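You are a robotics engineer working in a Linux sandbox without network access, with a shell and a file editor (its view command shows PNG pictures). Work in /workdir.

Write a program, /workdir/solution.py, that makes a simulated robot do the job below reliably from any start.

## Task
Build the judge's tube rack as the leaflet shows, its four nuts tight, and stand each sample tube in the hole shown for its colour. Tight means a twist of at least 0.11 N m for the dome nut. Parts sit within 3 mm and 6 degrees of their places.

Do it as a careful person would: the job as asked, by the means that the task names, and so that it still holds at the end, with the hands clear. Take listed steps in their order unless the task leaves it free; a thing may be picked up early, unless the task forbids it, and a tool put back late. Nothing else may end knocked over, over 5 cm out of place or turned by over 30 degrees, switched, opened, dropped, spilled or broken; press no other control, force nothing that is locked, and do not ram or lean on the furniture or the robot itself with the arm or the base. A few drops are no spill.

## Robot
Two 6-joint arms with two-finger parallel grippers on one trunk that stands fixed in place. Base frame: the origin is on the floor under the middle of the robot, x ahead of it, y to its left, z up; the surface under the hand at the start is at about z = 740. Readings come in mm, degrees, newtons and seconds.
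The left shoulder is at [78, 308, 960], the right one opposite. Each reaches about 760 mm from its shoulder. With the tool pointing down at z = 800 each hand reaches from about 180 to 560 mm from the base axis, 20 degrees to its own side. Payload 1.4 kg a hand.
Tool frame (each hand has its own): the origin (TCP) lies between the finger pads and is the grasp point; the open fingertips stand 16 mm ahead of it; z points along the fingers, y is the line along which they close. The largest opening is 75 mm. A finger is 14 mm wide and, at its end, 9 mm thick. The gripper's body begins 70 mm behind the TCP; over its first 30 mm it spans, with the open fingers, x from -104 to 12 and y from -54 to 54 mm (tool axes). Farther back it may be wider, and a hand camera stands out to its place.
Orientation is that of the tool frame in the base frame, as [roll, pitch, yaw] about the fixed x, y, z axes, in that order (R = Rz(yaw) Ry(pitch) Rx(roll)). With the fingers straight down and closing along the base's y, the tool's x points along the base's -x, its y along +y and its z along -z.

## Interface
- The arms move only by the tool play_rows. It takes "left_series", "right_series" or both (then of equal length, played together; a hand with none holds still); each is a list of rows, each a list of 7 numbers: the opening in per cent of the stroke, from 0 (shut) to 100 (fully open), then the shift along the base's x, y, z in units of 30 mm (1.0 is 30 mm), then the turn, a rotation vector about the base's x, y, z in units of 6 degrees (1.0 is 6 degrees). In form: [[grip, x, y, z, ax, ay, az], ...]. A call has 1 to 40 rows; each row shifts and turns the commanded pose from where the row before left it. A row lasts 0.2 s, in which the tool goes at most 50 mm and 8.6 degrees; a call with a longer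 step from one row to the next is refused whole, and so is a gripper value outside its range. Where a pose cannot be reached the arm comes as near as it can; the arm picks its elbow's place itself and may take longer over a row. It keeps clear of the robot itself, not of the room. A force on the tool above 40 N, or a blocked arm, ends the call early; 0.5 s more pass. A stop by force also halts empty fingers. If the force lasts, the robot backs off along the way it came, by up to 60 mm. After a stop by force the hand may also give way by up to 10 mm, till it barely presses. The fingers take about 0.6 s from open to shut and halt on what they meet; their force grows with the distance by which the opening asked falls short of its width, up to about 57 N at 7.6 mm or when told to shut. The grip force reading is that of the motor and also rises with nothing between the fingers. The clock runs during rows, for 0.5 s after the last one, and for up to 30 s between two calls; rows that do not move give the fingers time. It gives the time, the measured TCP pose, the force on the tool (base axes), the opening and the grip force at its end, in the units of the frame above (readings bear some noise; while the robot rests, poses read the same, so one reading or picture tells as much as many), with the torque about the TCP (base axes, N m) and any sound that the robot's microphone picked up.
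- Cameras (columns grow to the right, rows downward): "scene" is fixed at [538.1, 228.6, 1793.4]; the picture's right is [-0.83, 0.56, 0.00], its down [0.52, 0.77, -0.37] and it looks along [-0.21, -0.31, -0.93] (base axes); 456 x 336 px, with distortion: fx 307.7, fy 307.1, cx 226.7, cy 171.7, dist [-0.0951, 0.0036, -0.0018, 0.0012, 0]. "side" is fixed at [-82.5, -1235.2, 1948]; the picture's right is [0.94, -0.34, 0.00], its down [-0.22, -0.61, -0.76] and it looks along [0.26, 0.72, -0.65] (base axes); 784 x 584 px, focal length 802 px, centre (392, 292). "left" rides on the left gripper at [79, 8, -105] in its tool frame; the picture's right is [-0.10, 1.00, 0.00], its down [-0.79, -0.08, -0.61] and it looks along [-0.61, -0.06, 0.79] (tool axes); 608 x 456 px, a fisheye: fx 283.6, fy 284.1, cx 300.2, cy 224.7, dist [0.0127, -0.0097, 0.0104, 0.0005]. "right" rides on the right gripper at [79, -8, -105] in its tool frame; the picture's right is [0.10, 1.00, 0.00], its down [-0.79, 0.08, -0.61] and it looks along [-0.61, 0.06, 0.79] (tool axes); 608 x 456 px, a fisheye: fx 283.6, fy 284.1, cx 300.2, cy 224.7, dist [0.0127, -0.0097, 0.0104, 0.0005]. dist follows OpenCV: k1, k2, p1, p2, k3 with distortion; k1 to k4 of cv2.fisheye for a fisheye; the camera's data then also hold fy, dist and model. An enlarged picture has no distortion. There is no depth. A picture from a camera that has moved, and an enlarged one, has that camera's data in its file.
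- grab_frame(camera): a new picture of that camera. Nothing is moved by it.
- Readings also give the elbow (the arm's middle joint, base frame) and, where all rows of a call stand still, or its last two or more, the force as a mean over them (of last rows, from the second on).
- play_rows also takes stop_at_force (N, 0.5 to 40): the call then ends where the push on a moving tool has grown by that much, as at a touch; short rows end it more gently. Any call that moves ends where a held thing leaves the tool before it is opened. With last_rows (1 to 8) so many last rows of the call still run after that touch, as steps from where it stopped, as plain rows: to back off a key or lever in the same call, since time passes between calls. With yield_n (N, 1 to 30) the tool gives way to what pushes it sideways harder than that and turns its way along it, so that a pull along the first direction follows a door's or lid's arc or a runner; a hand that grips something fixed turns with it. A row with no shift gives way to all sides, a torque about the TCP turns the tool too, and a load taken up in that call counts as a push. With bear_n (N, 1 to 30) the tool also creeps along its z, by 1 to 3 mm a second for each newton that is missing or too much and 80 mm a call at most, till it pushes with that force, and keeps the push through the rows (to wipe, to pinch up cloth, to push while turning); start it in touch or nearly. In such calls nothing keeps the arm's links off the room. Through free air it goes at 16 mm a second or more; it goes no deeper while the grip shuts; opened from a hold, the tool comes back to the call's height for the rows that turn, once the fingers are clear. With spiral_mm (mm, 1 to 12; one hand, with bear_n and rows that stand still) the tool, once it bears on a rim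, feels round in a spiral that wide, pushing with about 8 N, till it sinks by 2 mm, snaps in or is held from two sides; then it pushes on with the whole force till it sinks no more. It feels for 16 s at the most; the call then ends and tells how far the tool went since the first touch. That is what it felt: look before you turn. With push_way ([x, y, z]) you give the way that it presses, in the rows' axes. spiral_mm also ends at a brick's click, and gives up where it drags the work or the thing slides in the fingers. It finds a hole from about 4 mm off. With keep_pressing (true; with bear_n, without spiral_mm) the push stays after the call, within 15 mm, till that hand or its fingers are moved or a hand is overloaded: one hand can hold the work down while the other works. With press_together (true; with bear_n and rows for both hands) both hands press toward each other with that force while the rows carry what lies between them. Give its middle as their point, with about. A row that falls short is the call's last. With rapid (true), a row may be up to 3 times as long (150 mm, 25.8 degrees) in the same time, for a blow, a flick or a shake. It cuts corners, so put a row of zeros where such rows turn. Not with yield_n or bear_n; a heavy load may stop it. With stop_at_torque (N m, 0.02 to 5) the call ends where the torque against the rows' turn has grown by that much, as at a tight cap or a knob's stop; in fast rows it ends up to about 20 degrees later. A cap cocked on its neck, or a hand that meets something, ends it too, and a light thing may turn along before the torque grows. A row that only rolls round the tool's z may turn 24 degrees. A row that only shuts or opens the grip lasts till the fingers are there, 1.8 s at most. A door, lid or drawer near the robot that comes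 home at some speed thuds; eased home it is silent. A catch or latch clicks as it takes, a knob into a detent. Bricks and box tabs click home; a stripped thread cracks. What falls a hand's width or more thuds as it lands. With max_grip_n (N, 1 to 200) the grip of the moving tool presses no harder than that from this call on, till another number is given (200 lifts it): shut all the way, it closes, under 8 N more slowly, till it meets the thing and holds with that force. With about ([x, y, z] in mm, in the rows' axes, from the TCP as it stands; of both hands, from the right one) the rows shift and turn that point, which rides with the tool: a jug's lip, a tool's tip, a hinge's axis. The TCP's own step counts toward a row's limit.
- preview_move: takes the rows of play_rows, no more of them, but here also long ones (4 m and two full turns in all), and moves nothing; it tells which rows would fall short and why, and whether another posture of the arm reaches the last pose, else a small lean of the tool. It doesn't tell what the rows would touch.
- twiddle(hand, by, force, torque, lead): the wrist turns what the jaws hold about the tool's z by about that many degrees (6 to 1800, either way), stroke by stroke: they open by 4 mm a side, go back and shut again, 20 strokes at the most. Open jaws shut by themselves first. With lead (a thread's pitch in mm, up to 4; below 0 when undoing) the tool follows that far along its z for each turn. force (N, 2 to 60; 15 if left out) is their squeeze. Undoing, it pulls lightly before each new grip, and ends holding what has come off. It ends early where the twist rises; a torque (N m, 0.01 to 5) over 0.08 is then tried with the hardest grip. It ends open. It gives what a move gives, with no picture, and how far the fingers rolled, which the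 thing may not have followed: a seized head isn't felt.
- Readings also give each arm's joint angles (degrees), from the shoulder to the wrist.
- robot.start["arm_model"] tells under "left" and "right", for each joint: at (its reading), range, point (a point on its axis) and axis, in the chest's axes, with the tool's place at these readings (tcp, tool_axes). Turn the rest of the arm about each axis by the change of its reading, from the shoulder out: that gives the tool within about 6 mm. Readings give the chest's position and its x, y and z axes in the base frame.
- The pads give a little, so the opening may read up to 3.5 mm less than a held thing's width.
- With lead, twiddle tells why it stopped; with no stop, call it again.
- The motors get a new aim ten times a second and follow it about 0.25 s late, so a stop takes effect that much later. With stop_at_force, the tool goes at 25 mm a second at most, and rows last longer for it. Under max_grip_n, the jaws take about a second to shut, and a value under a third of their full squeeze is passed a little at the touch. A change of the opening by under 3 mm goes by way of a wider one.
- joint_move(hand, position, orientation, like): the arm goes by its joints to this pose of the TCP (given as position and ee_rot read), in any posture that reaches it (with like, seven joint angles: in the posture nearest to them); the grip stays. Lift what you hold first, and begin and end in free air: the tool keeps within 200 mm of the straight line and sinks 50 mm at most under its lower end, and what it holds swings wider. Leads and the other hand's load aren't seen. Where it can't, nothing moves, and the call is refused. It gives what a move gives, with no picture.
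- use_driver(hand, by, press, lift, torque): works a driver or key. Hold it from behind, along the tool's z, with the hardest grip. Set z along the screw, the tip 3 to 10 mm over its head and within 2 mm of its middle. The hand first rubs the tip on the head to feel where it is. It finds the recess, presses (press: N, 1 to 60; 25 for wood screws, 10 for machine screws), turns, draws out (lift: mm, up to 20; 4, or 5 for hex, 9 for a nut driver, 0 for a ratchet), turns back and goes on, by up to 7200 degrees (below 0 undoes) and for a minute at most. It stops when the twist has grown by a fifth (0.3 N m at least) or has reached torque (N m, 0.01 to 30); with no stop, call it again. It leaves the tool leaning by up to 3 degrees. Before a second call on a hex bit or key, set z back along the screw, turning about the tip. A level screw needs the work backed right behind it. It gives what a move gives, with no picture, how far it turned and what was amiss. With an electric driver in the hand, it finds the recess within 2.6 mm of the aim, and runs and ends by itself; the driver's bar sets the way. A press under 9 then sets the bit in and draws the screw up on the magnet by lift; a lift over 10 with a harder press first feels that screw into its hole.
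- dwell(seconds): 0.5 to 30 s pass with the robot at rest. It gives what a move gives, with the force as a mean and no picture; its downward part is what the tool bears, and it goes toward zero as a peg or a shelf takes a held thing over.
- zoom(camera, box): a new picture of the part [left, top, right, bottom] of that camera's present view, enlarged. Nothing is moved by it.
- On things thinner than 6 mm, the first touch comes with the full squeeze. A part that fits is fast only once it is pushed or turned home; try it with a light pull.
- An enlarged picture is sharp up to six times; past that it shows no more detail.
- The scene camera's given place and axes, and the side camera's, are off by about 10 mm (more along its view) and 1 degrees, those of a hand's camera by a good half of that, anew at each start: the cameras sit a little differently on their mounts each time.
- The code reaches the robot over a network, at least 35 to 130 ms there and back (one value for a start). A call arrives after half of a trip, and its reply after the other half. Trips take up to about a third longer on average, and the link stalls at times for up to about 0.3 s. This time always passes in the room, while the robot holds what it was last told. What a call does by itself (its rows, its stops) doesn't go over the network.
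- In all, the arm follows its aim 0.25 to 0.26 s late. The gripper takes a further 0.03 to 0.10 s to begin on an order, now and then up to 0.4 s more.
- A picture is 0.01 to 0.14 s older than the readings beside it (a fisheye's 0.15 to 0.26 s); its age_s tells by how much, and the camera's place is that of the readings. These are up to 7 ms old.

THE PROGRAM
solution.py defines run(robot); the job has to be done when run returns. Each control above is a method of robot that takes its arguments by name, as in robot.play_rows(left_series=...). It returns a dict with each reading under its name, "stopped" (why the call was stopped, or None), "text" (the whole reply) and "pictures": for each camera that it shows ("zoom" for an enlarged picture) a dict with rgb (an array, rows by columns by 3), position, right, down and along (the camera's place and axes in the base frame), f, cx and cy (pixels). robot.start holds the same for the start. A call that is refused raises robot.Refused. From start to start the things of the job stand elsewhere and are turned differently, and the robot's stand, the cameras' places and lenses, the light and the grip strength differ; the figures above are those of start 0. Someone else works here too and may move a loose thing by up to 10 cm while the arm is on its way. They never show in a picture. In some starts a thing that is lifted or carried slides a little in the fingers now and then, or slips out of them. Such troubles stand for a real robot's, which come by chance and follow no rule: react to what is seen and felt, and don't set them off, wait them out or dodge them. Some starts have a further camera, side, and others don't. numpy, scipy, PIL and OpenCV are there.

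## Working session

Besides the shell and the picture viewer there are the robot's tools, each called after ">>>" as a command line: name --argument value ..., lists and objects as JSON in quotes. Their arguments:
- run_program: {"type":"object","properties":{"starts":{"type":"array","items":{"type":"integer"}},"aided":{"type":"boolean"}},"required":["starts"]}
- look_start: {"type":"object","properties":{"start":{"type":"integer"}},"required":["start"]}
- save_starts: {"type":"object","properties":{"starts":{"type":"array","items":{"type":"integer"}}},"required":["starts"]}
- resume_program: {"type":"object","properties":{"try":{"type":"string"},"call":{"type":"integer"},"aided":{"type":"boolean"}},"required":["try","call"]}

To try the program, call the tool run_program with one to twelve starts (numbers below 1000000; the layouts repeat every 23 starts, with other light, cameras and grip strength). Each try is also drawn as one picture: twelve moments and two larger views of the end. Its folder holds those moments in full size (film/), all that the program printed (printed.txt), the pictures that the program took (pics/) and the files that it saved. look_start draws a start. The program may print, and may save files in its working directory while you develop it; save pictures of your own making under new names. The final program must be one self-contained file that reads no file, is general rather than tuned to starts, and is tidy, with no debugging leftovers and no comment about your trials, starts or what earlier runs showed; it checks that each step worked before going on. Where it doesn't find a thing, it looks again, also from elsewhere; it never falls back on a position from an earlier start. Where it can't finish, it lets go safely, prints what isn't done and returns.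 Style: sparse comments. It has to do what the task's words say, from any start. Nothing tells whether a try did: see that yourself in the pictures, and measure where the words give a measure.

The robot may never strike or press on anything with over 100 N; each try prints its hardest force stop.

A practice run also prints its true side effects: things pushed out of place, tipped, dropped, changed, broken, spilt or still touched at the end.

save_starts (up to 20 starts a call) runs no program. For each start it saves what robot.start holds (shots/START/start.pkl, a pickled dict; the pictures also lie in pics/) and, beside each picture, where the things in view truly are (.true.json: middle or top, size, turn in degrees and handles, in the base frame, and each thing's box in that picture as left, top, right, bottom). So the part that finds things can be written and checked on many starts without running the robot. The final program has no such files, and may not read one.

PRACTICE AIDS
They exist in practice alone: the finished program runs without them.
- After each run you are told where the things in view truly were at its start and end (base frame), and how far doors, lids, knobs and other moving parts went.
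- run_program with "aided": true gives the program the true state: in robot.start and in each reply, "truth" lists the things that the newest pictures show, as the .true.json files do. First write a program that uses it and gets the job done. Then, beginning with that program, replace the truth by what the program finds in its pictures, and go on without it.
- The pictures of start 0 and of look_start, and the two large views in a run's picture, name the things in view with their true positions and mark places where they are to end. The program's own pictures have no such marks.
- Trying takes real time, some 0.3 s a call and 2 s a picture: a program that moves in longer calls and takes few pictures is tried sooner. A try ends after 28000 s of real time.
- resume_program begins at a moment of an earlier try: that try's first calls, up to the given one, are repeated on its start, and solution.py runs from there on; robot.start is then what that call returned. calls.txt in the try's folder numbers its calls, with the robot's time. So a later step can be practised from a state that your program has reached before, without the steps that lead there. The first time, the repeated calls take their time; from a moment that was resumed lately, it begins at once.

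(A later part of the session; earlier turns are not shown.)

```bash
cd /workdir; cat src/h_plan.py
```

```text
# ---------------------------------------------------------------- choosing grasps

HALF_TURN = flat((0, 0, 0), np.pi)


class Hold:
    """A way of gripping a thing: the tool's pose in the thing's axes, and the thing's width between the fingers.

    A rough hold only serves to bring a lying part nearer and to set it down as it was.
    """

    def __init__(self, point, axes, width, cost, force=25, pad=11, gaps=(18, 10), rough=False):
        self.tool = frame(point, axes) @ frame((0, 0, -pad))
        self.width, self.cost, self.force, self.gaps, self.rough = width, cost, force, gaps, rough


def pad_height(lean, pad=11):
    """How far the middle of the pads is above the fingers' lowest corner."""
    return (16 - pad) * np.cos(lean * DEG) + 6.7 * abs(np.sin(lean * DEG))


def base_holds():
    """By a rod, with the fingers closing toward the weight."""
    return [Hold(rod + EZ * 50, facing(np.arctan2(rod[1], rod[0]) + (side + skew) * DEG, lean * DEG), 5,
                 abs(skew) / 15 + abs(lean - 30) / 40, 60, 6, (24,))
            for rod in RODS for side in (90, -90) for skew in (0, -20, 20, -40, 40) for lean in (10, 30, 45)]


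def plate_holds(depth):
    """Across its width, or by two of its large holes."""
    edges = [Hold((x, 0, pad_height(lean) - depth), facing(0, lean * DEG), 58, (45 - lean) / 30 + abs(x) / 60, 40, gaps=(15,))
             for x in (0, -20) for lean in (-15, 0, 15, 30, 45)]
    return edges + [Hold((a + b) / 2, facing(90 * DEG, lean * DEG), 14, 2.5 + abs(lean - 40) / 30, 40,
                         16 + (6.7 * np.sin(lean * DEG) - min(depth, 6)) / np.cos(lean * DEG), (13,))
                    for a, b in zip(HOLES[2::2], HOLES[::2]) for lean in (20, 35, 45, 52)]


def standing_holds(kind):
    """From above, and leaning ever farther out."""
    width, low = 2 * SIZES[kind][1], {"short": 3, "long": 24, "nut": 1.5, "tube": 99}[kind]
    return [Hold(EZ * (low + pad_height(lean)), facing(0, lean * DEG), width, (lean / 45) ** 2, 42 if kind in ("long", "nut") else 25)
            for lean in (0, 12, 25, 36, 46, 54, -15, -28) + (61,) * (low > 20)]


def lying_holds(kind):
    """Slanting along the part, so that it can be stood up, or else from its side or its ends."""
    (length, radius), along = SIZES[kind], {"short": 8, "long": 29, "nut": 6, "tube": 102}[kind]
    found = [Hold((-np.sign(lean) * (1 + pad_height(90 - abs(lean)) - radius), 0, along), facing(0, lean * DEG), 2 * radius, 1)
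             for lean in (-50, -42, -35, 70)]
    for lean, ends in itertools.product((0, 25, 42, 54), (0, 1)[:1 + (kind != "tube")]):
        for heading in (90, -90) if ends else (0, 180):
            axes = turn(EY * 90 * DEG) @ facing(heading * DEG, lean * DEG)
            found.append(Hold((1 + pad_height(lean) - radius, 0, length / 2 if ends else min(along, 0.65 * length)), axes,
                              length if ends else 2 * radius, 6 + ends + (lean / 45) ** 2, rough=True))
    return found


def holds(thing):
    if thing.kind == "base":
        return base_holds()
    if thing.kind == "plate":
        return plate_holds(7 if thing.place[2] > TABLE + 14 else 3.8)
    return lying_holds(thing.kind) if thing.lying else standing_holds(thing.kind)


def alike(thing):
    """The poses that look the same as a thing's own."""
    if thing.kind == "base":
        return [thing.pose]
    if thing.kind == "plate":
        return [thing.pose, thing.pose @ HALF_TURN]
    if thing.lying:
        spin = np.arctan2(thing.pose[2, 1], thing.pose[2, 0])
        ends = [np.eye(4), frame(EZ * SIZES[thing.kind][0], turn(EX * np.pi))][:1 + (thing.kind in ("short", "long"))]
        return [thing.pose @ flat((0, 0, 0), spin + half) @ end for half in (0, np.pi) for end in ends]
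    spins = [a + off for a in range(0, 360, 60) for off in (-12, 0, 12)] if thing.kind == "nut" else range(0, 360, 10)
    return [thing.pose @ flat((0, 0, 0), a * DEG) for a in spins]


class Stance:
    """A thing's pose with a hand on it, what that costs, and how far above its seat the hand has to stop."""

    def __init__(self, cost=np.inf, pose=None, opening=None, drop=0):
        self.cost, self.pose, self.opening, self.drop = cost, pose, opening, drop


def posture_cost(hand, M, spare=0.5):
    q, short = hand.model.guess(M)
    room = joint_room(q) / DEG
    if short > -spare or room < 1:
        return np.inf, q
    shunned = sum(cost for other, cost in hand.shunned if abs(other - q).max() < 14 * DEG)
    return (max(0, 22 - room) / 14) ** 2 + max(0, 1 + short / 25) + 0.2 * norm(q[4:]) + shunned, q


def hidden(hand, M, point, relief):
    return relief.headroom(np.linspace(point, apply(M, hand.model.mount[:3, 3]), 30)[4:], 2) <= 0


def best_stance(hand, tool, poses, relief, openings, drops=(0,), limit=np.inf, spare=0.5, rise=75, watched=True):
    """The cheapest of a thing's poses for a hand whose tool has a given pose in the thing's axes.

    The arm must have reach to spare there, and as far above as it has to rise.
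    """
    best = Stance(limit)
    postures = [(*posture_cost(hand, pose @ tool, spare), pose) for pose in poses]
    for cost, q, pose in sorted(postures, key=lambda posture: posture[0]):
        if watched and cost < best.cost:
            cost += 4 * hidden(hand, shifted(pose @ tool, EZ * 45), apply(pose @ tool, EZ * 11), relief)
        for drop, (k, opening) in itertools.product(drops, enumerate(openings)):
            extra = cost + drop / 25 + 0.8 * k
            if extra >= best.cost:
                continue
            margin = clearance(hand, q, relief, opening, tool=shifted(pose @ tool, EZ * drop), close=True)
            total = extra + {14: 0, 6: 0.3, 2: 1.2, 0: 3, -1: np.inf}[margin]
            if total < best.cost and posture_cost(hand, shifted(pose @ tool, EZ * rise), spare)[0] < 50:
                best = Stance(total, pose, opening, drop)
    return best if best.pose is not None else Stance()


class Goal:
    """Where a thing is to go: its pose, in the rack's axes if it goes there."""
    DROPS = {"short": (0, 15, 30, 45), "long": (0, 15), "tube": (1, 6, 12)}

    def __init__(self, scene, thing, pose, on_rack=False):
        self.scene, self.kind, self.local, self.on_rack = scene, thing.kind, pose, on_rack
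        self.drops = self.DROPS.get(self.kind, (0,)) if on_rack else (0, 2, 4, 6)
        self.relief = scene.relief(thing, spared=pose[:3, 3] if on_rack else None)

    @property
    def pose(self):
        return self.scene.rack.pose @ self.local if self.on_rack else self.local

    @property
    def entry(self):
        """How far above its seat the thing meets the rods or its hole."""
        return {"plate": ROD_TIP + 4, "tube": 60}.get(self.kind, ROD_TIP) - self.local[2, 3]

    def stance(self, hand, tool, width, lying=False, limit=np.inf):
        """The best way to bring the thing there. A squat part may be let go aslant over the table, as it rights itself."""
        lean = -np.arcsin(np.clip(tool[2, 0], -1, 1)) / DEG * (self.kind in SMALL and not lying)
        tilt = 0 if self.on_rack or self.kind == "long" or -30 < lean < 60 else lean - np.clip(lean, -20, 52)
        if abs(tilt) > 26 or self.on_rack and not (-20 if self.kind == "nut" else -55) < lean < 30:
            return Stance()
        if lying:
            side = HALF_TURN @ frame((SIZES[self.kind][0] / 2, 0, SIZES[self.kind][1]), turn(-EY * 90 * DEG))
            poses = [self.pose @ flat((0, 0, 0), a * DEG) @ side for a in range(0, 360, 15)]
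        else:
            aslant = frame(EZ * 8 * np.sin(abs(tilt) * DEG), turn(EY * tilt * DEG))
            poses = [pose @ aslant for pose in alike(Thing("short" if self.kind == "nut" else self.kind, self.pose))]
        slant = max(0, -lean - 35) / 6 + 4 * (self.kind == "plate" and tool[2, 2] > -0.66) if self.on_rack else abs(tilt) / 12
        spare, rise = (10, self.entry + 22) if self.on_rack else (6, 60)
        stance = best_stance(hand, tool, poses, self.relief, [width + (20 if self.kind == "base" else 7)], self.drops,
                             limit - slant, spare, rise, not self.on_rack)
        stance.cost += slant
        return stance


class Plan:
    def __init__(self, cost=np.inf, thing=None, hand=None, hold=None, pick=None, goal=None, end=None):
        self.cost, self.thing, self.hand, self.hold, self.pick, self.goal, self.end = cost, thing, hand, hold, pick, goal, end


def pickings(hands, thing, relief):
    """The ways of picking a thing up, the cheapest first."""
    found = []
    for hold, hand in itertools.product(holds(thing), hands):
        if norm((thing.middle - hand.root)[:2]) < 800:
            openings = [hold.width + gap for gap in hold.gaps]
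            pick = best_stance(hand, hold.tool, alike(thing), relief, openings, spare=0.5 + 2 * thing.tries * (thing.kind in SMALL))
            if pick.pose is not None:
                found.append(Plan(hold.cost + 0.3 * hand.parked + pick.cost, thing, hand, hold, pick))
    return sorted(found, key=lambda plan: plan.cost)


def plan_move(picks, goal, limit=np.inf):
    """The best of some ways of picking a thing up, to take it to its goal in one move."""
    best = Plan(limit)
    for plan in picks:
        if plan.cost < best.cost and not (plan.hold.rough and goal.on_rack):
            end = goal.stance(plan.hand, plan.hold.tool, plan.hold.width, plan.hold.rough, best.cost - plan.cost)
            if end.pose is not None:
                best = Plan(plan.cost + end.cost, plan.thing, plan.hand, plan.hold, plan.pick, goal, end)
    return best if best.hand else Plan()


@contextlib.contextmanager
def supposing(thing, pose):
    real, thing.pose = thing.pose, pose
    yield
    thing.pose = real


def spans(hands, points):
    """How far points are from each arm's shoulder, seen from above."""
    return np.array([norm((points - hand.root)[..., :2], axis=-1) for hand in hands])


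def spaced(poses, count, distance):
    """The first of some poses on the table that differ from each other."""
    chosen = []
    while len(poses) and len(chosen) < count:
        chosen.append(poses[0])
        poses = poses[norm(poses[:, :2, 3] - poses[0, :2, 3], axis=1) + 100 * norm(poses[:, :2, 0] - poses[0, :2, 0], axis=1) > distance]
    return chosen


def free_spots(scene, hands, thing):
    """Poses in which a thing could be set down on the table within easy reach, the best first."""
    spots, relief = grid(np.arange(250, 680, 15), np.arange(-450, 451, 15), (TABLE,)), scene.relief(thing)
    if thing.kind == "plate":
        poses = np.array([flat(spot + EZ * 4, a * DEG) for spot in spots[::2] for a in range(0, 180, 30)])
        room = relief.room(poses[:, None, :3, 3] + SLAB[::6, :3] @ poses[:, :3, :3].transpose(0, 2, 1)).min(1)
    else:
        poses = np.array([frame(spot) for spot in spots])
        room = relief.room(spots)
    places = poses[:, :3, 3]
    far = spans(hands, places)
    cost = np.maximum(75 - room, 0) / 15 + np.maximum(far.max(0) - 430, 0) / 60 + np.maximum(far.min(0) - 440, 0) / 30 \
        + np.maximum(320 - places[:, 0], 0) / 50
    usable = (room > (65 if thing.kind == "tube" else 24)) & scene.on_table(places, 100 if thing.kind == "plate" else 50)
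    return spaced(poses[usable][cost[usable].argsort()], 30, 60)


def site_costs(hands, relief, poses):
    """How awkward it would be to build the rack in each of some poses, and how much room it would have."""
    def placed(points):
        return poses[:, None, :3, 3] + points @ poses[:, :3, :3].transpose(0, 2, 1)
    rods = placed(RODS)
    far = spans(hands, rods)
    room = relief.room(placed(np.vstack([box_points((-74, -29, 0), (74, 29, 1), 20), grid((-30, 0, 30), (-43,), (0,))]))).min(1)
    tall = (relief.height(rods, 60) > TABLE + 80).mean(1)
    return (np.maximum(far.min(0).max(1) - 435, 0) / 14) ** 2 + np.maximum(far.max(0).mean(1) - 520, 0) / 45 + 2 * tall \
        + np.maximum(290 - rods[..., 0].min(1), 0) / 35 + np.maximum(50 - room, 0) / 25 + 0.7 * poses[:, 0, 0] ** 2, room


def plan_site(scene, hands):
    """A move of the base to where the hands can work on it much better, if there is one."""
    rack, relief = scene.rack, scene.relief(scene.rack)
    plates = [(plate, pickings(hands, plate, scene.relief(plate))) for plate in scene.loose if plate.kind == "plate"]

    def plates_cost(pose):
        with supposing(rack, pose):
            return sum(min(plan_move(picks, Goal(scene, plate, frame(EZ * 18), True)).cost, 9) for plate, picks in plates) / 2

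    poses = np.array([flat(place, a * DEG) for place in grid(np.arange(250, 500, 12), np.arange(-400, 401, 15), (BASE_TOP,))
                      for a in range(0, 360, 15)])
    costs, room = np.hstack([site_costs(hands, relief, some) for some in np.array_split(poses, 20)])
    best = Plan(site_costs(hands, relief, rack.pose[None])[0][0] + plates_cost(rack.pose) - 1.5)
    usable = (room > 18) & scene.on_table(poses[:, :3, 3], 80) & (costs < best.cost)
    picks = pickings(hands, rack, relief)
    for pose in spaced(poses[usable][costs[usable].argsort()], 60, 50):
        cost = site_costs(hands, relief, pose[None])[0][0] + apart(pose, rack.pose)[1] / 2
        plan = plan_move(picks, Goal(scene, rack, pose), best.cost - cost)
        plan.cost += cost + (plates_cost(pose) if plan.hand else 0)
        best = plan if plan.cost < best.cost else best
    return best


def plan_detour(scene, hands, thing, picks, goal=None):
    """A move of a thing to a free spot, from where it is easier to take to its goal."""
    best = Plan()
    for rank, spot in enumerate(free_spots(scene, hands, thing)):
        plan = plan_move(picks, Goal(scene, thing, spot), best.cost - rank / 3)
        if plan.hand and goal:
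            with supposing(thing, plan.end.pose if plan.hold.rough else spot):
                later = pickings(hands, thing, scene.relief(thing))
            erectable = plan.hold.rough and any(not other.hold.rough for other in later)
            plan.cost += min(plan_move(later, goal).cost, 8 if erectable else 30)
        plan.cost += rank / 3
        best = plan if plan.cost < best.cost else best
        if best.cost < picks[0].cost + 3 + rank / 2:
            break
    return best


def plan_part(scene, hands, pairs):
    """The best move toward getting one of some things onto its seat: straight there, or to a handier place first."""
    picks = {thing: pickings(hands, thing, scene.relief(thing)) for thing in dict(pairs)}
    best = Plan()
    for rank, (thing, seat) in enumerate(pairs):
        if best.cost < 5 and not np.array_equal(seat, pairs[rank - 1][1]):
            break
        plan = plan_move(picks[thing], Goal(scene, thing, frame(seat), True), best.cost)
        best = plan if plan.hand else best
    for thing, seat in dict(pairs[::-1]).items():
        if picks[thing] and picks[thing][0].cost + 4 < best.cost and (thing.kind != "tube" or thing.lying):
            plan = plan_detour(scene, hands, thing, picks[thing], Goal(scene, thing, frame(seat), True))
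            plan.cost += 2.5
            best = plan if plan.cost < best.cost else best
    stuck = [thing for thing in picks if not picks[thing]]
    best = best if best.hand else plan_clearing(scene, hands, stuck)
    for thing in stuck:
        if not best.hand and thing.kind in SMALL and spans(hands, thing.middle).min() > 620:
            best = plan_drag(scene, hands, thing)
    return best


def plan_clearing(scene, hands, things):
    """A move that takes a small part out of the way of one of some things."""
    for thing in things:
        others = sorted((other for other in scene.loose if other.kind in SMALL and other is not thing),
                        key=lambda other: norm(other.place - thing.place))
        for count, other in enumerate(others[:5], 1):
            cleared = copy.copy(scene)
            cleared.loose = [kept for kept in scene.loose if kept not in others[:count]]
            picks = pickings(hands, thing, cleared.relief(thing)) and pickings(hands, other, scene.relief(other))
            if picks:
                return plan_detour(scene, hands, other, picks)
    return Plan()


def plan_drag(scene, hands, thing):
    """A move in which the side of the shut fingers bears on a small part that is too far off to grip, and draws it nearer."""
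    hand, relief = hands[spans(hands, thing.middle).argmin()], scene.relief(thing)
    heading = np.arctan2(*(thing.middle - hand.root)[1::-1])
    ahead = flat((*thing.middle[:2], 0), heading)
    far, _, top = apply(inv(ahead), thing.points).max(0)
    contacts = np.arange(far + 4, 0, -3)
    pulls = [turn(EZ * (heading + a * DEG)) @ (-45, 0, 0) for a in (0, 25, -25, 50, -50)]
    pulls = [pull for pull in pulls if relief.height(np.linspace(0, pull, 12) + thing.middle, 8).max() <= scene.ground(thing.middle)]
    for spare, contact, lean, pull, roll in itertools.product((6, 2), contacts, range(44, 81, 2), pulls, (60, -60, 90, -90)):
        axes = facing(0, lean * DEG, roll * DEG)
        points = hand_points(0) @ axes.T
        tip = points[points[:, 2] < points[:, 2].min() + 1].mean(0)
        M = ahead @ frame((contact, 0, top) - tip, axes)
        way = [shifted(M, shift) for shift in (EZ * 35, -EZ * 4, pull - EZ * 8)]
        postures = [(*posture_cost(hand, pose, spare), pose) for pose in way]
        if all(cost < 12 and clearance(hand, q, relief, 0, tool=pose, close=True) > 2 for cost, q, pose in postures):
            return Plan(0, thing, hand, pick=Stance(0, M), end=Stance(0, shifted(M, pull)))
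    return Plan()


def plan_view(scene, hands, point):
    """A hand and a pose from which its camera sees a point from near by."""
    relief, options = scene.relief(), []
    for hand, heading, lean, height, back in itertools.product(hands, range(0, 360, 20), (0, 20, 40, 55), (75, 110, 150), (0, 60, 120)):
        M = flat(point, heading * DEG) @ frame((-back, 0, height), facing(0, lean * DEG)) @ frame((0, 0, -lean / 2))
        x, _, z = apply(inv(M), point) - hand.model.mount[:3, 3]
        if -x < 0.5 * z:
            cost, q = posture_cost(hand, M)
            options.append((cost + (lean + height + back) / 40 + 0.3 * hand.parked, hand, M, q))
    for cost, hand, M, q in sorted(options, key=lambda option: option[0]):
        if cost < np.inf and clearance(hand, q, relief, 50, tool=M) == MARGINS[0] and not hidden(hand, M, point + EZ * 12, relief):
            return hand, M
    raise Lost("a place cannot be seen from near by")


def plan_lookout(hand, M, slab, relief, opening, load, used):
    """A pose near a given one, and turned like it, from which the camera has a good view of a slab, and not a used one."""
    lens = copy.copy(hand.lens)
    lens.tool, lens.opening, lens.pose = M, opening, M @ hand.model.mount
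    mask_hand(lens, load)
    options = []
    for offset in grid(range(-90, 91, 30), range(-90, 91, 30), (0, 35, 70)):
        pose = shifted(slab.pose, -offset)
        shown = lens.shows(lens.project(apply(pose, seen_from(lens, pose, slab.outline)[:, :3])))
        steepness = unit(lens.pose[:3, 3] - pose[:3, 3])[2]
        stale = any(norm(lens.pose[:3, 3] + offset - place) < 50 for place in used)
        options.append((min(shown.mean(), 0.85) + min(steepness, 0.55) - norm(offset) / 700 - 0.15 * stale, shifted(M, offset)))
    for _, lookout in sorted(options, key=lambda option: -option[0]):
        cost, q = posture_cost(hand, lookout, 3)
        if cost < 8 and clearance(hand, q, relief, opening, load, lookout) == MARGINS[0]:
            return lookout
    return M


def plan_touch(scene, hand):
    """A pose in which the fingertips rest on a bare spot of the table."""
    relief = scene.relief()
    spots = grid(np.arange(300, 540, 20), np.arange(-100, 420, 20) * hand.side, (TABLE,))
    spots = spots[(relief.room(spots) > 35) & scene.on_table(spots, 50)]
    for spot in sorted(spots, key=lambda spot: norm(spot[:2] - (420, 150 * hand.side))):
        M = frame(spot + EZ * 16, facing(np.arctan2(*(spot - hand.root)[1::-1])))
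        cost, q = posture_cost(hand, M)
        if cost < 2 and clearance(hand, q, relief, 20, tool=shifted(M, EZ), close=True) == MARGINS[0]:
            return M
    return None


NUT_GAP = 24


def nut_grip(foot, heading, height):
    """The tool over a nut's seat, with the fingertips at a height above it."""
    return frame(foot + EZ * (16 + height), facing(heading))


def plan_strokes(scene, hands, nut):
    """The hand that can best turn a nut, and the first and last heading of its swing."""
    foot = apply(scene.rack.pose, nut.place)
    relief, best = scene.relief(nut, spared=nut.place), (-np.inf, None, 0, 0)
    for hand in hands:
        ahead, run = np.arctan2(*(foot - hand.root)[1::-1]), []
        for heading in ahead + np.arange(110, -111, -10) * DEG:
            M = nut_grip(foot, heading, 0.5)
            cost, q = posture_cost(hand, M)
            free = cost < 3.5 and clearance(hand, q, relief, NUT_GAP, tool=M, close=True) >= 0
            run = (run + [(heading, cost)])[-19:] if free else []
            worth = len(run) - 4 * np.mean([cost for _, cost in run] or [0])
            if len(run) > 6 and worth > best[0]:
                best = (worth, hand, run[0][0], run[-1][0])
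    return best[1:]
```

```bash
cd /workdir; cat src/g_scene.py src/j_job.py
```

```text
# ---------------------------------------------------------------- the scene

STEPS = [("short", RODS), ("plate", [EZ * 18]), ("long", RODS + EZ * 18), ("plate", [EZ * 60]),
         ("nut", RODS + EZ * 60), ("tube", HOLES)]


def crosses_slab(camera, points, z):
    """Whether the line of sight to each point meets a slab of the rack at that height, and whether before the point."""
    t = (z - camera[2]) / np.where(points[:, 2] == camera[2], 1e-6, points[:, 2] - camera[2])
    hit = camera + t[:, None] * (points - camera)
    return (abs(hit[:, 0]) < 75) & (abs(hit[:, 1]) < 30) & (t > 0), t < 1


def covers_place(pose, x, y, place):
    return np.all(abs(apply(inv(pose), place)[:2]) < (x, y))


class Rack(Thing):
    """The base, with the parts built onto it posed in its own axes."""

    def __init__(self, pose):
        super().__init__("base", pose)
        self.parts = []

    @property
    def decks(self):
        return [0.0] + [part.place[2] for part in self.parts if part.kind == "plate"]

    def settle(self):
        self.pose = flat((*self.place[:2], BASE_TOP), yaw_of(self.pose))

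    def empty(self, kind, seats):
        return [seat for seat in seats if not any(part.kind == kind and norm(part.place - seat) < 1 for part in self.parts)]

    def open_seats(self):
        """The kind of part that comes next, and the places that still lack one, in the handiest order."""
        for kind, seats in STEPS:
            outward = 1 if kind == "nut" else -1
            seats = sorted(self.empty(kind, seats), key=lambda seat: abs(seat[0]) * 10 + outward * apply(self.pose, seat)[0])
            if seats:
                return kind, seats
        return None, []

    def bare_from(self, rod):
        return max([0] + [part.points[:, 2].max() for part in self.parts
                          if part.kind == "plate" or norm((part.place - rod)[:2]) < 1])

    def outline(self, camera):
        rows = [label_outline(camera)]
        rows += [side_edges(camera, rod, 2.45, self.bare_from(rod) + 2, ROD_TIP - 2, 0, 5) for rod in RODS
                 if self.bare_from(rod) < ROD_TIP - 6]
        rows += [side_edges(camera, part.place, 6, 2, 36, 0, 6) for part in self.parts if part.kind == "long"]
        rows = np.vstack(rows)
        for z in self.decks[1:]:
            rows = rows[~np.all(crosses_slab(camera, rows[:, :3], z), 0)]
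        for deck in self.decks:
            rim = moved_outline(lambda eye: slab_outline(eye, 4 if deck else 8), frame(EZ * deck))(camera)
            rim = rim[(rim[:, 1] > -28) | (abs(rim[:, 0]) > 42) | (deck > 0)]
            for z in set(self.decks) - {deck}:
                rim = rim[~crosses_slab(camera, rim[:, :3], z)[0]]
            rows = np.vstack([rows, rim])
        return rows

    def raise_on(self, relief, without, spared):
        """Draws the rack into a relief, but for some of its parts and the rod at a spared place."""
        relief.block(corners(self.pose, 74, 29), BASE_TOP + self.decks[-1])
        relief.block(apply(self.pose, grid((-30, 30), (-43, -29), (0,))), BASE_TOP - 2)
        for rod in RODS:
            if spared is None or norm((rod - spared)[:2]) > 1:
                relief.post(apply(self.pose, rod), 2.5, BASE_TOP + ROD_TIP)
        for part in self.parts:
            if part not in without:
                relief.block(apply(self.pose, part.points), BASE_TOP + part.points[:, 2].max())


class Scene:
    """What is known of the table."""

    def __init__(self):
        self.board = self.leaflet = self.rack = self.colours = self.table = None
        self.stand, self.block, self.loose, self.leads, self.blanks = [], [], [], [], []

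    def wanted(self, kind):
        return COUNTS[kind] - sum(part.kind == kind for part in self.rack.parts)

    def lacking(self, *kinds):
        """How many things of these kinds are neither on the rack nor known to lie about."""
        return sum(map(self.wanted, kinds)) - sum(thing.kind in kinds for thing in self.loose)

    def dismiss(self, thing):
        """Forgets a thing that a close look did not bear out."""
        thing.examined = False
        self.loose = [other for other in self.loose if other is not thing]
        self.blanks.append(thing.middle)

    def follow(self, thing, shifts):
        """Replaces a thing that is being pushed by leads to where it may get."""
        self.loose.remove(thing)
        for shift in shifts[::-1]:
            self.leads.insert(0, copy.copy(thing))
            self.leads[0].pose = shifted(thing.pose, shift)

    def dismissed(self, thing):
        return any(norm((thing.middle - blank)[:2]) < 8 for blank in self.blanks)

    def ground(self, place):
        if covers_place(self.rack.pose, 74, 29, place):
            return BASE_TOP + self.rack.decks[-1]
        return BOARD_TOP if self.board and covers_place(self.board.pose, 75, 100, place) else TABLE

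    def relief(self, *without, spared=None):
        relief = Relief()
        if self.board:
            relief.block(corners(self.board.pose, 75, 100), BOARD_TOP)
            for peg in PEGS:
                relief.post(apply(self.board.pose, peg), 1.5, BOARD_TOP + 11)
        if self.leaflet is not None:
            for depth in range(0, 140, 7):
                relief.block(apply(self.leaflet, grid((depth - 2, 200), (-218, 218), (0,))), TABLE + 10 + 2.2 * depth)
        for points in self.stand + self.block + [thing.points for thing in self.loose if thing not in without]:
            relief.block(points, points[:, 2].max())
        if self.rack and self.rack not in without:
            self.rack.raise_on(relief, without, spared)
        return relief

    def covers(self):
        """The corners of what hides the table."""
        hiding = [thing.points for thing in self.loose + [self.rack] if thing.kind in ("base", "plate", "tube")]
        hiding += [apply(self.rack.pose, part.points) for part in self.rack.parts]
        hiding += [apply(self.rack.pose, grid((-32, 32), (-45, -29), (-11, -2)))]
        return hiding + [np.vstack(pieces) for pieces in (self.stand, self.block) if pieces]

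    def note_stand(self, plates):
        if len(plates) == 2 and abs(norm(plates[0].place - plates[1].place) - 90) < 8:
            middle = frame((plates[0].place + plates[1].place) / 2, plates[0].pose[:3, :3])
            self.stand = [apply(middle, grid(x, y, z)) for x, y, z in (
                ((-55, -41), (-83, 83), (-18, -4)), ((41, 55), (-83, 83), (-18, -4)), ((-41, 41), (-8, 8), (-18, -12)))]

    def note_block(self, tubes):
        if len(tubes) == 6:
            middle, sides, angle = cv2.minAreaRect(np.float32([tube.place[:2] for tube in tubes]))
            if max(sides) < 115:
                x, y = np.array(sides) / 2 + 25
                self.block = [apply(flat((*middle, TABLE), angle * DEG), grid((-x, x), (-y, y), (0, 42)))]

    def take_in_slabs(self, pictures):
        """Finds the board, the base and the loose plates. Returns them."""
        view, count = mosaic(pictures, level(750))
        allowed = table_top(view) & (count > 1)
        self.board = find_board(view) or self.board
        slabs = find_slabs(view, allowed)
        if self.rack:
            self.find_rack(pictures, slabs, allowed)
        else:
            self.rack = next((Rack(slab.pose) for slab in slabs if slab.kind == "base"), None)
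            if not self.rack:
                return []
            self.rack.examined = True
        plates = [slab for slab in slabs if slab.kind == "plate" and norm(slab.place - self.rack.place) > 50]
        plates = plates[:self.wanted("plate")]
        for plate in plates:
            heights = [frame((*plate.place[:2], z), plate.pose[:3, :3]) for z in (PLATE_TOP, self.ground(plate.place) + 4)]
            plate.pose = best_of(vote(best_views(pictures, plate.place, 6), pose, slab_outline, 8) for pose in heights)[1]
        self.loose = plates + [thing for thing in self.loose if thing.kind in SMALL and thing.examined]
        return [mark for mark in (self.board, self.rack) if mark] + plates

    def find_rack(self, pictures, slabs, allowed):
        """Finds the rack again. With parts on it, it is taken not to have turned round."""
        rack, plates = self.rack, [thing for thing in self.loose if thing.kind == "plate"]
        poses = [flat((*slab.place[:2], BASE_TOP), yaw_of(slab.pose)) for slab in slabs
                 if slab.kind == "base" or all(norm(slab.place - plate.place) > 30 for plate in plates)]
        if rack.parts:
            tops = find_slabs(mosaic(pictures, level(BASE_TOP + rack.decks[-1] - 1))[0], allowed)
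            poses = [flat((*top.place[:2], BASE_TOP), yaw_of(rack.pose) + wrap(yaw_of(top.pose) - yaw_of(rack.pose), np.pi))
                     for top in tops]
        poses = [pose @ flat((0, 0, 0), a * DEG) for pose in poses for a in (-2, 0, 2)] + [rack.pose]
        score, pose = best_of(vote(best_views(pictures, pose[:3, 3], 5), pose, rack.outline, 6) for pose in poses)
        rack.examined = score > 0.4
        if rack.examined:
            rack.pose = pose

    def take_in_rest(self, pictures):
        view = mosaic(pictures, level(TABLE + 1))[0]
        if not self.colours:
            self.leaflet = find_leaflet(view)
            if self.leaflet is None:
                return
        self.table = table_top(view) & ~region(apply(self.leaflet, grid((-6, 300), (-220, 220), (0,))))
        known = [thing for thing in self.loose if thing.kind in SMALL]
        self.loose = [thing for thing in self.loose if thing.kind == "plate"]
        self.note_stand(self.loose)
        self.take_in_tubes(pictures)
        if not self.colours_agree():
            self.colours = read_map(pictures, self.leaflet) or self.colours
        self.leads = []
        if self.lacking(*SMALL):
            self.take_in_parts(pictures, known)

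    def take_in_tubes(self, pictures):
        placed = [apply(self.rack.pose, part.place) for part in self.rack.parts if part.kind == "tube"]
        tubes = [tube for tube in find_tubes(pictures, self.leaflet) if tube.score > 0.3 + 0.25 * self.dismissed(tube)
                 and all(norm(tube.place - place) > 17 for place in placed)][:self.wanted("tube")]
        self.note_block(tubes)
        self.loose += tubes

    def colours_agree(self):
        """Whether the tubes that stand about are those that the leaflet shows for the empty holes."""
        empty = self.rack.empty("tube", HOLES)
        return self.colours and sorted(map(self.colour_for, empty)) == sorted(t.colour for t in self.loose if t.kind == "tube")

    def colour_for(self, hole):
        return self.colours[norm(HOLES - hole, axis=1).argmin()]

    def take_in_parts(self, pictures, known):
        """Finds spacers and nuts. Those that are not clearly seen, nor known from a close look, are kept as leads."""
        rack, views = self.rack, covered(pictures, self.covers())
        table = self.table & ~region(corners(rack.pose, 76, 31))
        if self.board:
            board, pegs = self.board.pose, [region(corners(self.board.pose @ frame(peg), 6, 6)) for peg in PEGS]
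            parts = find_parts(views, TABLE, table & ~region(corners(board, 75, 100)))
            parts += find_parts(views, BOARD_TOP, region(corners(board, 73, 98)) & ~np.any(pegs, 0))
        else:
            parts = find_parts(views, TABLE, table)
        if rack.parts:
            rods = [region(corners(rack.pose @ frame(rod), 6, 6)) for rod in RODS]
            parts += find_parts(pictures, BASE_TOP + rack.decks[-1], region(corners(rack.pose, 71, 26)) & ~np.any(rods, 0), True)
        for part in parts:
            part.score -= 0.25 * (not self.on_table(part.place[None], 25)[0]) + 0.2 * self.dismissed(part)
        found = [thing for thing in known if any(norm((thing.middle - part.place)[:2]) < 12 for part in parts)]
        for part in sorted(parts, key=lambda part: -part.score):
            if all(norm((other.points - part.place)[:, :2], axis=1).min() > 8.5 for other in found):
                found.append(part)
        count = self.lacking(*SMALL)
        self.loose += [part for part in found[:count] if part.examined or part.score > 0.68]
        self.leads = [part for part in found[:count + 6] if part not in self.loose]

    def on_table(self, points, margin):
        inside = cv2.distanceTransform(np.uint8(np.pad(self.table, 1)), cv2.DIST_L2, 3)[1:-1, 1:-1] * CELL
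        return map_values(inside, points) > margin


# ---------------------------------------------------------------- the job

NAMES = {"short": "short spacers", "long": "long spacers", "plate": "plates", "nut": "tight nuts", "tube": "tubes"}


class Job(Worker):
    def __init__(self, robot):
        super().__init__(robot)
        self.robot = robot
        self.stale, self.sited, self.troubled = True, False, False

    def wanted_pairs(self):
        """The loose things that could go onto the rack next, each with its seat."""
        kind, seats = self.scene.rack.open_seats()
        things = sorted((thing for thing in self.scene.loose if thing.kind == kind), key=lambda thing: thing.place[0])
        return [(thing, seat) for seat in seats for thing in things if kind != "tube" or thing.colour == self.scene.colour_for(seat)]

    def inspect(self, part):
        """Looks closely at a small part of doubtful kind, or at something that may be one."""
        scene = self.scene
        scene.leads = [lead for lead in scene.leads if lead is not part]
        try:
            self.examine(self.view(part.middle), part)
        except Lost:
            return scene.dismiss(part)
        taken = [other.middle for other in scene.loose] + list(apply(scene.rack.pose, RODS))
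        if norm((taken - part.middle)[:, :2], axis=1).min() > 7:
            scene.loose.append(part)

    def search_for(self, kind):
        """Looks for a part that is needed among those that were taken for another kind."""
        scene = self.scene
        doubtful = [thing for thing in scene.loose if thing.kind in SMALL and not thing.examined]
        doubtful.sort(key=lambda thing: (scene.lacking(thing.kind) >= 0, thing.score))
        if kind not in SMALL or not doubtful + scene.leads:
            raise Lost(f"no {kind} is to be had")
        self.inspect((doubtful + scene.leads)[0])

    def move(self, plan):
        plan.thing.tries += 1
        if plan.thing.tries > 6 and plan.thing is not self.scene.rack:
            self.scene.dismiss(plan.thing)
            raise Lost(f"a {plan.thing.kind} cannot be brought to its place")
        if plan.goal is None:
            return self.drag(plan)
        picked = self.pick(plan)
        if picked and plan.goal.on_rack:
            self.thread_on(plan.goal, plan.end)
        elif picked:
            self.set_down(plan.end.pose, plan.end.drop, plan.end.opening)
        return picked

    def add(self, kind):
        """Makes a move toward getting a part of a kind onto the rack."""
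        known = kind != "tube" or self.scene.colours_agree()
        plan = plan_part(self.scene, self.hands, self.wanted_pairs()) if known else Plan()
        if plan.hand:
            self.move(plan)
        else:
            self.search_for(kind)

    def look_over(self):
        self.survey()
        scene = self.scene
        if not (scene.rack and scene.rack.examined and scene.colours):
            raise Lost("the base or the leaflet is not to be seen")
        self.stale = False

    def advance(self):
        """Does the next thing that is to be done. Returns False if nothing is left."""
        scene, rack = self.scene, self.scene.rack
        unsure = [part for part in rack.parts if not part.examined] if rack and rack.examined else []
        for thing in scene.loose + [rack] * bool(rack):
            thing.settle()
        if unsure:
            self.confirm(unsure[0])
        elif self.stale:
            self.look_over()
        elif not all(hand.grounded for hand in self.hands):
            self.feel_table(next(hand for hand in self.hands if not hand.grounded))
        elif scene.lacking(*SMALL) > 0 and scene.leads:
            self.inspect(scene.leads[0])
        elif not self.sited:
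            plan = plan_site(scene, self.hands)
            self.sited = not plan.hand or rack.tries > 3 or self.move(plan)
        elif any(part.kind == "nut" and not part.tight for part in rack.parts):
            self.screw_down(next(part for part in rack.parts if part.kind == "nut" and not part.tight))
        elif not rack.open_seats()[1]:
            return False
        else:
            self.add(rack.open_seats()[0])
        return True

    def put_aside(self):
        """Sets the held thing down: a small part on a free spot if one can be reached, all else where it came from."""
        thing, taken = self.thing, self.taken
        for spot in free_spots(self.scene, self.hands, thing) if thing.kind in SMALL else ():
            end = Goal(self.scene, thing, spot).stance(self.hand, inv(self.held), self.gripped + 1, taken.hold.rough)
            if end.pose is not None:
                return self.set_down(end.pose, end.drop, end.opening)
        self.set_down(taken.pick.pose, 1.5, taken.pick.opening)

    def recover(self):
        """Frees the hand after a step that went wrong, and makes it prefer other postures."""
        hand = self.hand
        if hand and not hand.parked:
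            hand.shunned.append((hand.q, 1.0))
            if not self.thing and hand.grip == 0:
                hand.fingers(hand.opening + 9)
            self.rise(hand, 20)
        if self.thing:
            self.put_aside()
        self.troubled = False

    def progress(self):
        return sum(part.examined + part.tight for part in self.scene.rack.parts) if self.scene.rack else 0

    def work(self):
        """Goes on till all is done, or till setbacks pile up without progress."""
        setbacks, most = [], 0
        while setbacks.count(most) < 10 and len(setbacks) < 40:
            try:
                if self.troubled:
                    self.recover()
                elif not self.advance():
                    break
            except (Trouble, self.robot.Refused) as trouble:
                print("Setback:", trouble)
                self.troubled, self.stale = True, self.stale or isinstance(trouble, Lost)
                setbacks.append(most)
            most = max(most, self.progress())

    def finish(self):
        """Leaves both hands empty and clear, and tells what is not done."""
        if self.troubled:
            with contextlib.suppress(Trouble):
                self.recover()
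        if self.thing:
            height = apply(self.hand.tool, self.load)[:, 2].min() - TABLE
            with contextlib.suppress(Trouble):
                self.hand.glide(shifted(self.hand.tool, -EZ * height), stop_at_force=12)
            self.let_go(self.taken.pick.opening)
        for hand in self.hands:
            with contextlib.suppress(Trouble):
                self.park(hand)
        parts = self.scene.rack.parts if self.scene.rack else []
        for kind, name in NAMES.items():
            done = sum(part.kind == kind and part.examined and (part.tight or kind != "nut") for part in parts)
            if done < COUNTS[kind]:
                print(f"Not done: {COUNTS[kind] - done} of the {name}")


def run(robot):
    job = Job(robot)
    job.work()
    job.finish()
```

```bash
cd /workdir; sed -n 300,378p src/i_work.py; cat src/d_room.py; cat src/c_hand.py
```

```text
            hand.parked = True

    def use(self, hand):
        for other in self.hands:
            if other is not hand:
                self.park(other)
        self.hand, hand.parked = hand, False

    def survey(self):
        """Looks over the table with both hands' cameras, from a little elsewhere each time."""
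        for hand in self.hands:
            if self.scene.rack:
                self.park(hand)
            hand.grip, hand.parked = STROKE, True
            hand.swing([hand.joints(parking(hand))])
        offset = turn(EZ * 2.4 * self.surveys) @ np.array([22, 0, 12]) * (self.surveys > 0)
        pictures = [picture for hand in self.hands for picture in look_round(hand, offset)]
        self.surveys += 1
        self.take_in(pictures)

    def take_in(self, pictures):
        if self.scene.rack:
            self.scene.take_in_slabs([mask_hand(picture) for picture in pictures])
        else:
            self.calibration.begin(pictures)
            self.calibration.refine(pictures, self.scene.take_in_slabs(pictures), 10)
        if self.scene.rack:
            self.scene.take_in_rest(pictures)

    def feel_table(self, hand):
        """Touches the table with the fingertips, which tells the hand's height better than pictures do."""
        hand.grounded, M = True, plan_touch(self.scene, hand)
        if M is not None:
            self.use(hand)
            hand.grip = 20
            self.go(hand, self.above(hand, M, 30))
            self.carry(hand.glide(shifted(M, EZ * 12)))
            hand.trim(shifted(M, EZ * 12), 1.0, 2)
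            off = hand.touch(M)
            self.rise(hand, 30)
            hand.model.lower(off * (-4.5 < off < 7))

    def view(self, point):
        hand, M = plan_view(self.scene, self.hands, point)
        self.use(hand)
        hand.grip = 50
        self.go(hand, M)
        hand.play([], 1)
        return hand

    def look_out(self, hand, slab, M, used=()):
        """Takes the hand to where it has a good view of a slab, near a given pose."""
        relief, opening = self.scene.relief(self.thing), max(hand.grip, hand.opening)
        self.go(hand, plan_lookout(hand, M, slab, relief, opening, self.load, used))
        self.carry(hand.play([], 1))

    def picture_of(self, hand, thing):
        if thing.kind not in SIZES:
            return mask_hand(hand.look(), self.load)
        return mask_hand(hand.zoom(apply(thing.pose, EZ * 105), 30) if thing.kind == "tube" else hand.zoom(thing.middle, 38))

    def examine(self, hand, thing):
        """Measures where a thing is. Returns the place from which it was seen."""
        picture = self.picture_of(hand, thing)
        try:
            if thing.kind in SMALL:
                examine_part(picture, thing, self.scene)
            else:
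                (examine_tube if thing.kind == "tube" else examine_slab)(picture, thing)
        except Lost:
            self.scene.dismiss(thing)
            raise
        thing.examined = True
        return picture.pose[:3, 3]

    def reach_for(self, plan):
        """Brings the open fingers round a thing. Returns its pose, or None if a closer look calls for another plan."""
        thing, hand, hold = plan.thing, plan.hand, plan.hold
        self.use(hand)


# ---------------------------------------------------------------- room to move

def box_points(low, high, spacing):
    points = grid(*[np.linspace(a, b, int((b - a) / spacing) + 2) for a, b in zip(low, high)])
    return points[np.any((points == low) | (points == high), 1)]


def finger_points():
    rows = []
    for z in np.r_[16:0:-2, 0:-20:-4, -20:-70:-5]:
        back = np.interp(z, (-56, -15, 0, 16), (-104, -58, -44, -6.5))
        front = np.interp(z, (-70, -36, 16), (12, 8.5, 7))
        thick = np.interp(z, (-62, 16), (29, 6))
        rows.append(box_points((back, 0, z), (front, thick, z), 3.5 if z > -20 else 7))
    return np.unique(np.vstack(rows), axis=0)


FINGER_POINTS = finger_points()
CAMERA_POINTS = apply(frame((90.5, 8, -127), turn(-EY * 37.75 * DEG)),
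                      np.vstack([box_points((-11, -9, -11), (11, 9, 11), 5), box_points((-4, -7, 11), (10, 7, 22), 5)]))
BODY_POINTS = np.vstack([box_points((-104, -54, -100), (12, 54, -70), 9), box_points((-80, -38, -170), (-8, 38, -100), 14),
                         box_points((-10, -8, -140), (80, 14, -120), 8), CAMERA_POINTS])
WRIST_POINTS = box_points((-100, -36, -30), (40, 36, 110), 18)
FOREARM_POINTS = box_points((-95, -42, 0), (-20, 42, 280), 22)


def hand_points(opening):
    finger = FINGER_POINTS + (0, opening / 2, 0)
    return np.vstack([finger, finger * (1, -1, 1)])


def arm_points(hand, q, opening, load=None, tool=None):
    """Points on the fingers, and on the rest of hand and forearm with what the hand holds."""
    frames = hand.model.frames(q, np.zeros((4, 6)))
    tool = frames[6] if tool is None else tool
    rest = [apply(tool, BODY_POINTS * (1, hand.side, 1)), apply(frames[3], WRIST_POINTS), apply(frames[2], FOREARM_POINTS)]
    if load is not None:
        rest.append(apply(tool, load))
    return apply(tool, hand_points(opening)), np.vstack(rest)


class Relief:
    """How high things stand over each spot of the table."""
    CELL, CORNER, SHAPE = 2.0, np.array([-120.0, -800.0]), (800, 600)

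    def __init__(self):
        self.z = np.full(self.SHAPE, TABLE, np.float32)
        self.widened = {}
        self.block(grid((-100, 158), (-440, 440)), 900)

    def cells(self, points):
        return (np.asarray(points)[..., :2] - self.CORNER) / self.CELL

    def block(self, points, top):
        cover = np.zeros(self.SHAPE, np.uint8)
        cv2.fillConvexPoly(cover, cv2.convexHull(np.int32(np.round(self.cells(points) * 16))), 1, shift=4)
        np.maximum(self.z, np.float32(top), out=self.z, where=cover > 0)

    def post(self, centre, radius, top):
        self.block(circle_edge(np.r_[centre[:2], 0], radius, 16), top)

    def height(self, points, margin=0):
        if margin not in self.widened:
            n = 2 * round(margin / self.CELL) + 1
            self.widened[margin] = cv2.dilate(self.z, cv2.getStructuringElement(cv2.MORPH_ELLIPSE, (n, n)))
        i = np.clip(np.round(self.cells(points)), 0, np.array(self.SHAPE[::-1]) - 1).astype(int)
        return self.widened[margin][i[..., 1], i[..., 0]]

    def room(self, points):
        """How far points are from all that stands on the table."""
        if "room" not in self.widened:
            self.widened["room"] = cv2.distanceTransform(np.uint8(self.z <= TABLE), cv2.DIST_L2, 5) * self.CELL
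        return self.height(points, "room")

    def headroom(self, points, margin):
        return np.min(points[:, 2] - self.height(points, margin))


MARGINS = (14, 6, 2, 0)


def clearance(hand, q, relief, opening, load=None, tool=None, close=False):
    """The widest of the margins that the arm keeps to all around it, or -1. At close work they count sideways only."""
    fingers, rest = arm_points(hand, q, opening, load, tool)
    if q[2] > 130 * DEG:
        local = apply(inv(chain(hand.root, q)[1]), rest[:len(BODY_POINTS)])
        if np.hypot(local[:, 0], local[:, 1]).min() < 58:
            return -1
    for margin in MARGINS:
        above = 0.8 * margin * (margin > 6 and not close)
        if relief.headroom(fingers, margin) > above and relief.headroom(rest, margin + 4 * (margin < 6)) > 3 - 2 * close + above:
            return margin
    return -1


def ways(hand, goal, relief, opening, load=None):
    """Yields lists of waypoints that lead clear to the goal's joint angles, the simplest first."""
    start, known = hand.q, {}
    ends = [(hand.as_read(q)[:3, 3], min(2, clearance(hand, q, relief, opening, load))) for q in (start, goal)]

    def free(a, b):
        key = (a.tobytes(), b.tobytes())
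        if key not in known:
            count = int(abs(b - a) @ (500, 500, 400, 250, 200, 120) / 22) + 2
            known[key] = all(roomy(a + (b - a) * t) for t in sorted(np.linspace(0, 1, count), key=lambda t: abs(t - 0.5)))
        return known[key]

    def roomy(q):
        tip = hand.as_read(q)[:3, 3]
        needed = min([MARGINS[0]] + [margin for place, margin in ends if norm(tip - place) < 45])
        return joint_room(q) > 0 and clearance(hand, q, relief, opening, load) >= needed

    def lifted(q, angle):
        return q - np.array([0, 1, -0.3, 0, 0, 0]) * angle * DEG

    lifts = sorted(itertools.product((0, 6, 12, 20, 32), repeat=2), key=lambda pair: sum(pair) + max(pair))
    tucked = np.array([0, -5, 105, 60, 0, 0]) * DEG
    for detour in (0, 1, 2):
        for first, last in lifts:
            a, b = lifted(start, first), lifted(goal, last)
            middle = [[], [(a + b) / 4 + np.r_[(a + b)[0] / 4, tucked[1:] / 2]],
                      [np.r_[a[0], tucked[1:]], np.r_[b[0], tucked[1:]]]][detour]
            path = [start, a] + middle + [b, goal]
            if all(free(p, q) for p, q in zip(path, path[1:])):
                yield path[1:]


def travel(hand, M, relief, load=None, pace=45.0):
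    """Takes the hand through free air to a true pose. Returns why the arm stopped, if it did."""
    for path in itertools.islice(ways(hand, hand.joints(M), relief, max(hand.grip, hand.opening), load), 6):
        poses = hand.route(path, pace)
        if hand.can_play(poses):
            stopped = hand.play(poses, 2)
            if load is None and apart(hand.aim, hand.reading)[0] > 6:
                hand.aim = hand.reading
            return stopped
    raise Trouble("there is no clear way")


# ---------------------------------------------------------------- moving one arm

STROKE = 75.0


class Trouble(Exception):
    """A step did not work as planned."""


class Lost(Trouble):
    """A thing is not where it was thought to be."""


def between(A, B, t):
    return frame(A[:3, 3] + (B[:3, 3] - A[:3, 3]) * t, turn(turn_vector(B[:3, :3] @ A[:3, :3].T) * t) @ A[:3, :3])


def apart(A, B):
    return norm(A[:3, 3] - B[:3, 3]), norm(turn_vector(A[:3, :3].T @ B[:3, :3]))


def eased(count):
    """Shares of a way, for rows that set off and arrive gently."""
    steps = np.minimum(1, np.minimum(np.arange(1, count + 3) / 2, np.arange(count + 2, 0, -1) / 3))
    return np.cumsum(steps) / steps.sum()


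class Hand:
    def __init__(self, robot, name):
        self.robot, self.name = robot, name
        self.side = 1 if name == "left" else -1
        self.root = np.array([60.0, 300 * self.side, 960])
        mount = frame((79.2, 7.7 * self.side, -104.7), turn(EZ * (90 + 5.6 * self.side) * DEG) @ turn(-EX * 37.75 * DEG))
        self.model = ArmModel(self.root, mount)
        self.slack = np.zeros(6)
        self.grip = STROKE
        self.read(robot.start)
        self.aim = self.reading
        self.lens, self.shunned = None, []
        self.parked = self.grounded = False

    def read(self, reply):
        def value(key):
            return np.array(reply[f"{self.name}_{key}"], float)
        self.reply = reply
        self.reading = frame(value("position"), Rotation.from_euler("xyz", value("ee_rot"), degrees=True).as_matrix())
        self.q = joints_for(self.root, self.reading)[0]
        self.opening, self.force = float(value("opening")), value("contact_force")
        self.twist = value("moment")[2]

    @property
    def tool(self):
        return self.model.tool(self.q, self.slack)

    def joints(self, M):
        q = self.model.solve(M, self.slack)
        if q is None or joint_room(q) < 0:
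            raise Trouble("a pose is out of reach")
        return q

    def as_read(self, q):
        return chain(self.root, q)[6]

    def rows(self, poses):
        return {self.name + "_series": [
            [float(v) for v in (100 * self.grip / STROKE, *(B[:3, 3] - A[:3, 3]) / 30,
                                *turn_vector(B[:3, :3] @ A[:3, :3].T) / (6 * DEG))]
            for A, B in zip([self.aim] + poses, poses)]}

    def play(self, poses, still=0, **options):
        """Plays commanded poses, given as they would be read. Returns why the arm stopped, if it did."""
        poses = poses + [poses[-1] if poses else self.aim] * still
        for first in range(0, len(poses), 40):
            batch = poses[first:first + 40]
            self.read(self.robot.play_rows(**self.rows(batch), **options))
            for moved in np.diff([joints_for(self.root, M)[0] for M in [self.aim] + batch], axis=0):
                self.slack = np.clip(self.slack + moved / (0.25 * DEG), -1, 1)
            stopped = self.reply["stopped"] or ("out of reach" if "out of reach" in self.reply["text"] else None)
            self.aim = self.reading if stopped or options.keys() & {"bear_n", "yield_n"} else batch[-1]
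            if stopped:
                return stopped
        return None

    def route(self, waypoints, pace):
        """Commanded poses that lead through joint angles."""
        corners = [joints_for(self.root, self.aim)[0]] + list(waypoints)
        poses = []
        for a, b in zip(corners, corners[1:]):
            trial = [self.as_read(a + (b - a) * t) for t in np.linspace(0, 1, 9)]
            length, angle = 8 * np.max([apart(A, B) for A, B in zip(trial, trial[1:])], 0)
            if length > 0.5 or angle > 0.1 * DEG:
                count = int(max(length / pace, angle / min(8 * DEG, pace * 0.2 * DEG))) + 1
                poses += [self.as_read(a + (b - a) * t) for t in eased(count)]
        return poses

    def can_play(self, poses):
        sparse = poses[::-1][::len(poses) // 40 + 1][::-1]
        return not poses or "short" not in self.robot.preview_move(**self.rows(sparse))["text"]

    def swing(self, waypoints, pace=45.0, still=2):
        return self.play(self.route(waypoints, pace), still)

    def line(self, goal, pace, still, **options):
        length, angle = apart(self.aim, goal)
        count = int(max(length / pace, angle / min(8 * DEG, pace * 0.4 * DEG))) + 1
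        shares = eased(count) if length > 6 else np.arange(1, count + 1) / count
        return self.play([between(self.aim, goal, t) for t in shares], still, **options)

    def glide(self, M, pace=25.0, still=1, **options):
        """Moves straight to a true pose."""
        return self.line(self.as_read(self.joints(M)), pace, still, **options)

    def onward(self, M, pace=10.0, still=1, **options):
        """Moves straight to a true pose, keeping the lead that the command has over the arm."""
        goal = self.as_read(self.joints(M))
        ahead = frame(self.aim[:3, 3] + goal[:3, 3] - self.reading[:3, 3], goal[:3, :3] @ self.reading[:3, :3].T @ self.aim[:3, :3])
        return self.line(ahead, pace, still, **options)

    def trim(self, M, tolerance=0.5, tries=3):
        for _ in range(tries):
            length, angle = apart(self.tool, M)
            if length < tolerance and angle < 0.5 * DEG:
                break
            if self.onward(between(self.tool, M, 1 if length > 4 else 0.8)) or apart(self.aim, self.reading)[0] > 16:
                raise Trouble("something is in the hand's way")

    def touch(self, M):
        """Presses down lightly past a pose. Returns how far above it the fingers met something."""
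        self.onward(shifted(M, -6 * EZ), 8, 3)
        held_up = self.tool[2, 3] - M[2, 3]
        return held_up + 0.12 * (held_up + 6)

    def fingers(self, opening, force=None, still=2):
        self.grip = float(np.clip(opening, 0, STROKE))
        return self.play([], still, **({} if force is None else {"max_grip_n": force}))

    def picture(self, data):
        picture = Picture(data)
        picture.q, picture.causes = self.q, self.model.causes(self.q, self.slack)
        picture.hand, picture.opening = self, self.opening
        picture.tool = self.tool
        picture.pose = picture.tool @ self.model.mount
        return picture

    def look(self):
        picture = self.picture(self.robot.grab_frame(camera=self.name)["pictures"][self.name])
        self.lens = copy.copy(picture)
        return picture

    def zoom(self, point, radius):
        """An enlarged picture of what lies within a radius of a point."""
        self.lens.pose = self.tool @ self.model.mount
        size = int(np.clip(2 * radius * self.lens.scale(point), 100, 400))
        left, top = np.clip(np.round(self.lens.project(point) - size / 2), 0, self.lens.size - size)
        box = [int(v) for v in (left, top, left + size, top + size)]
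        return self.picture(self.robot.zoom(camera=self.name, box=box)["pictures"]["zoom"])
```

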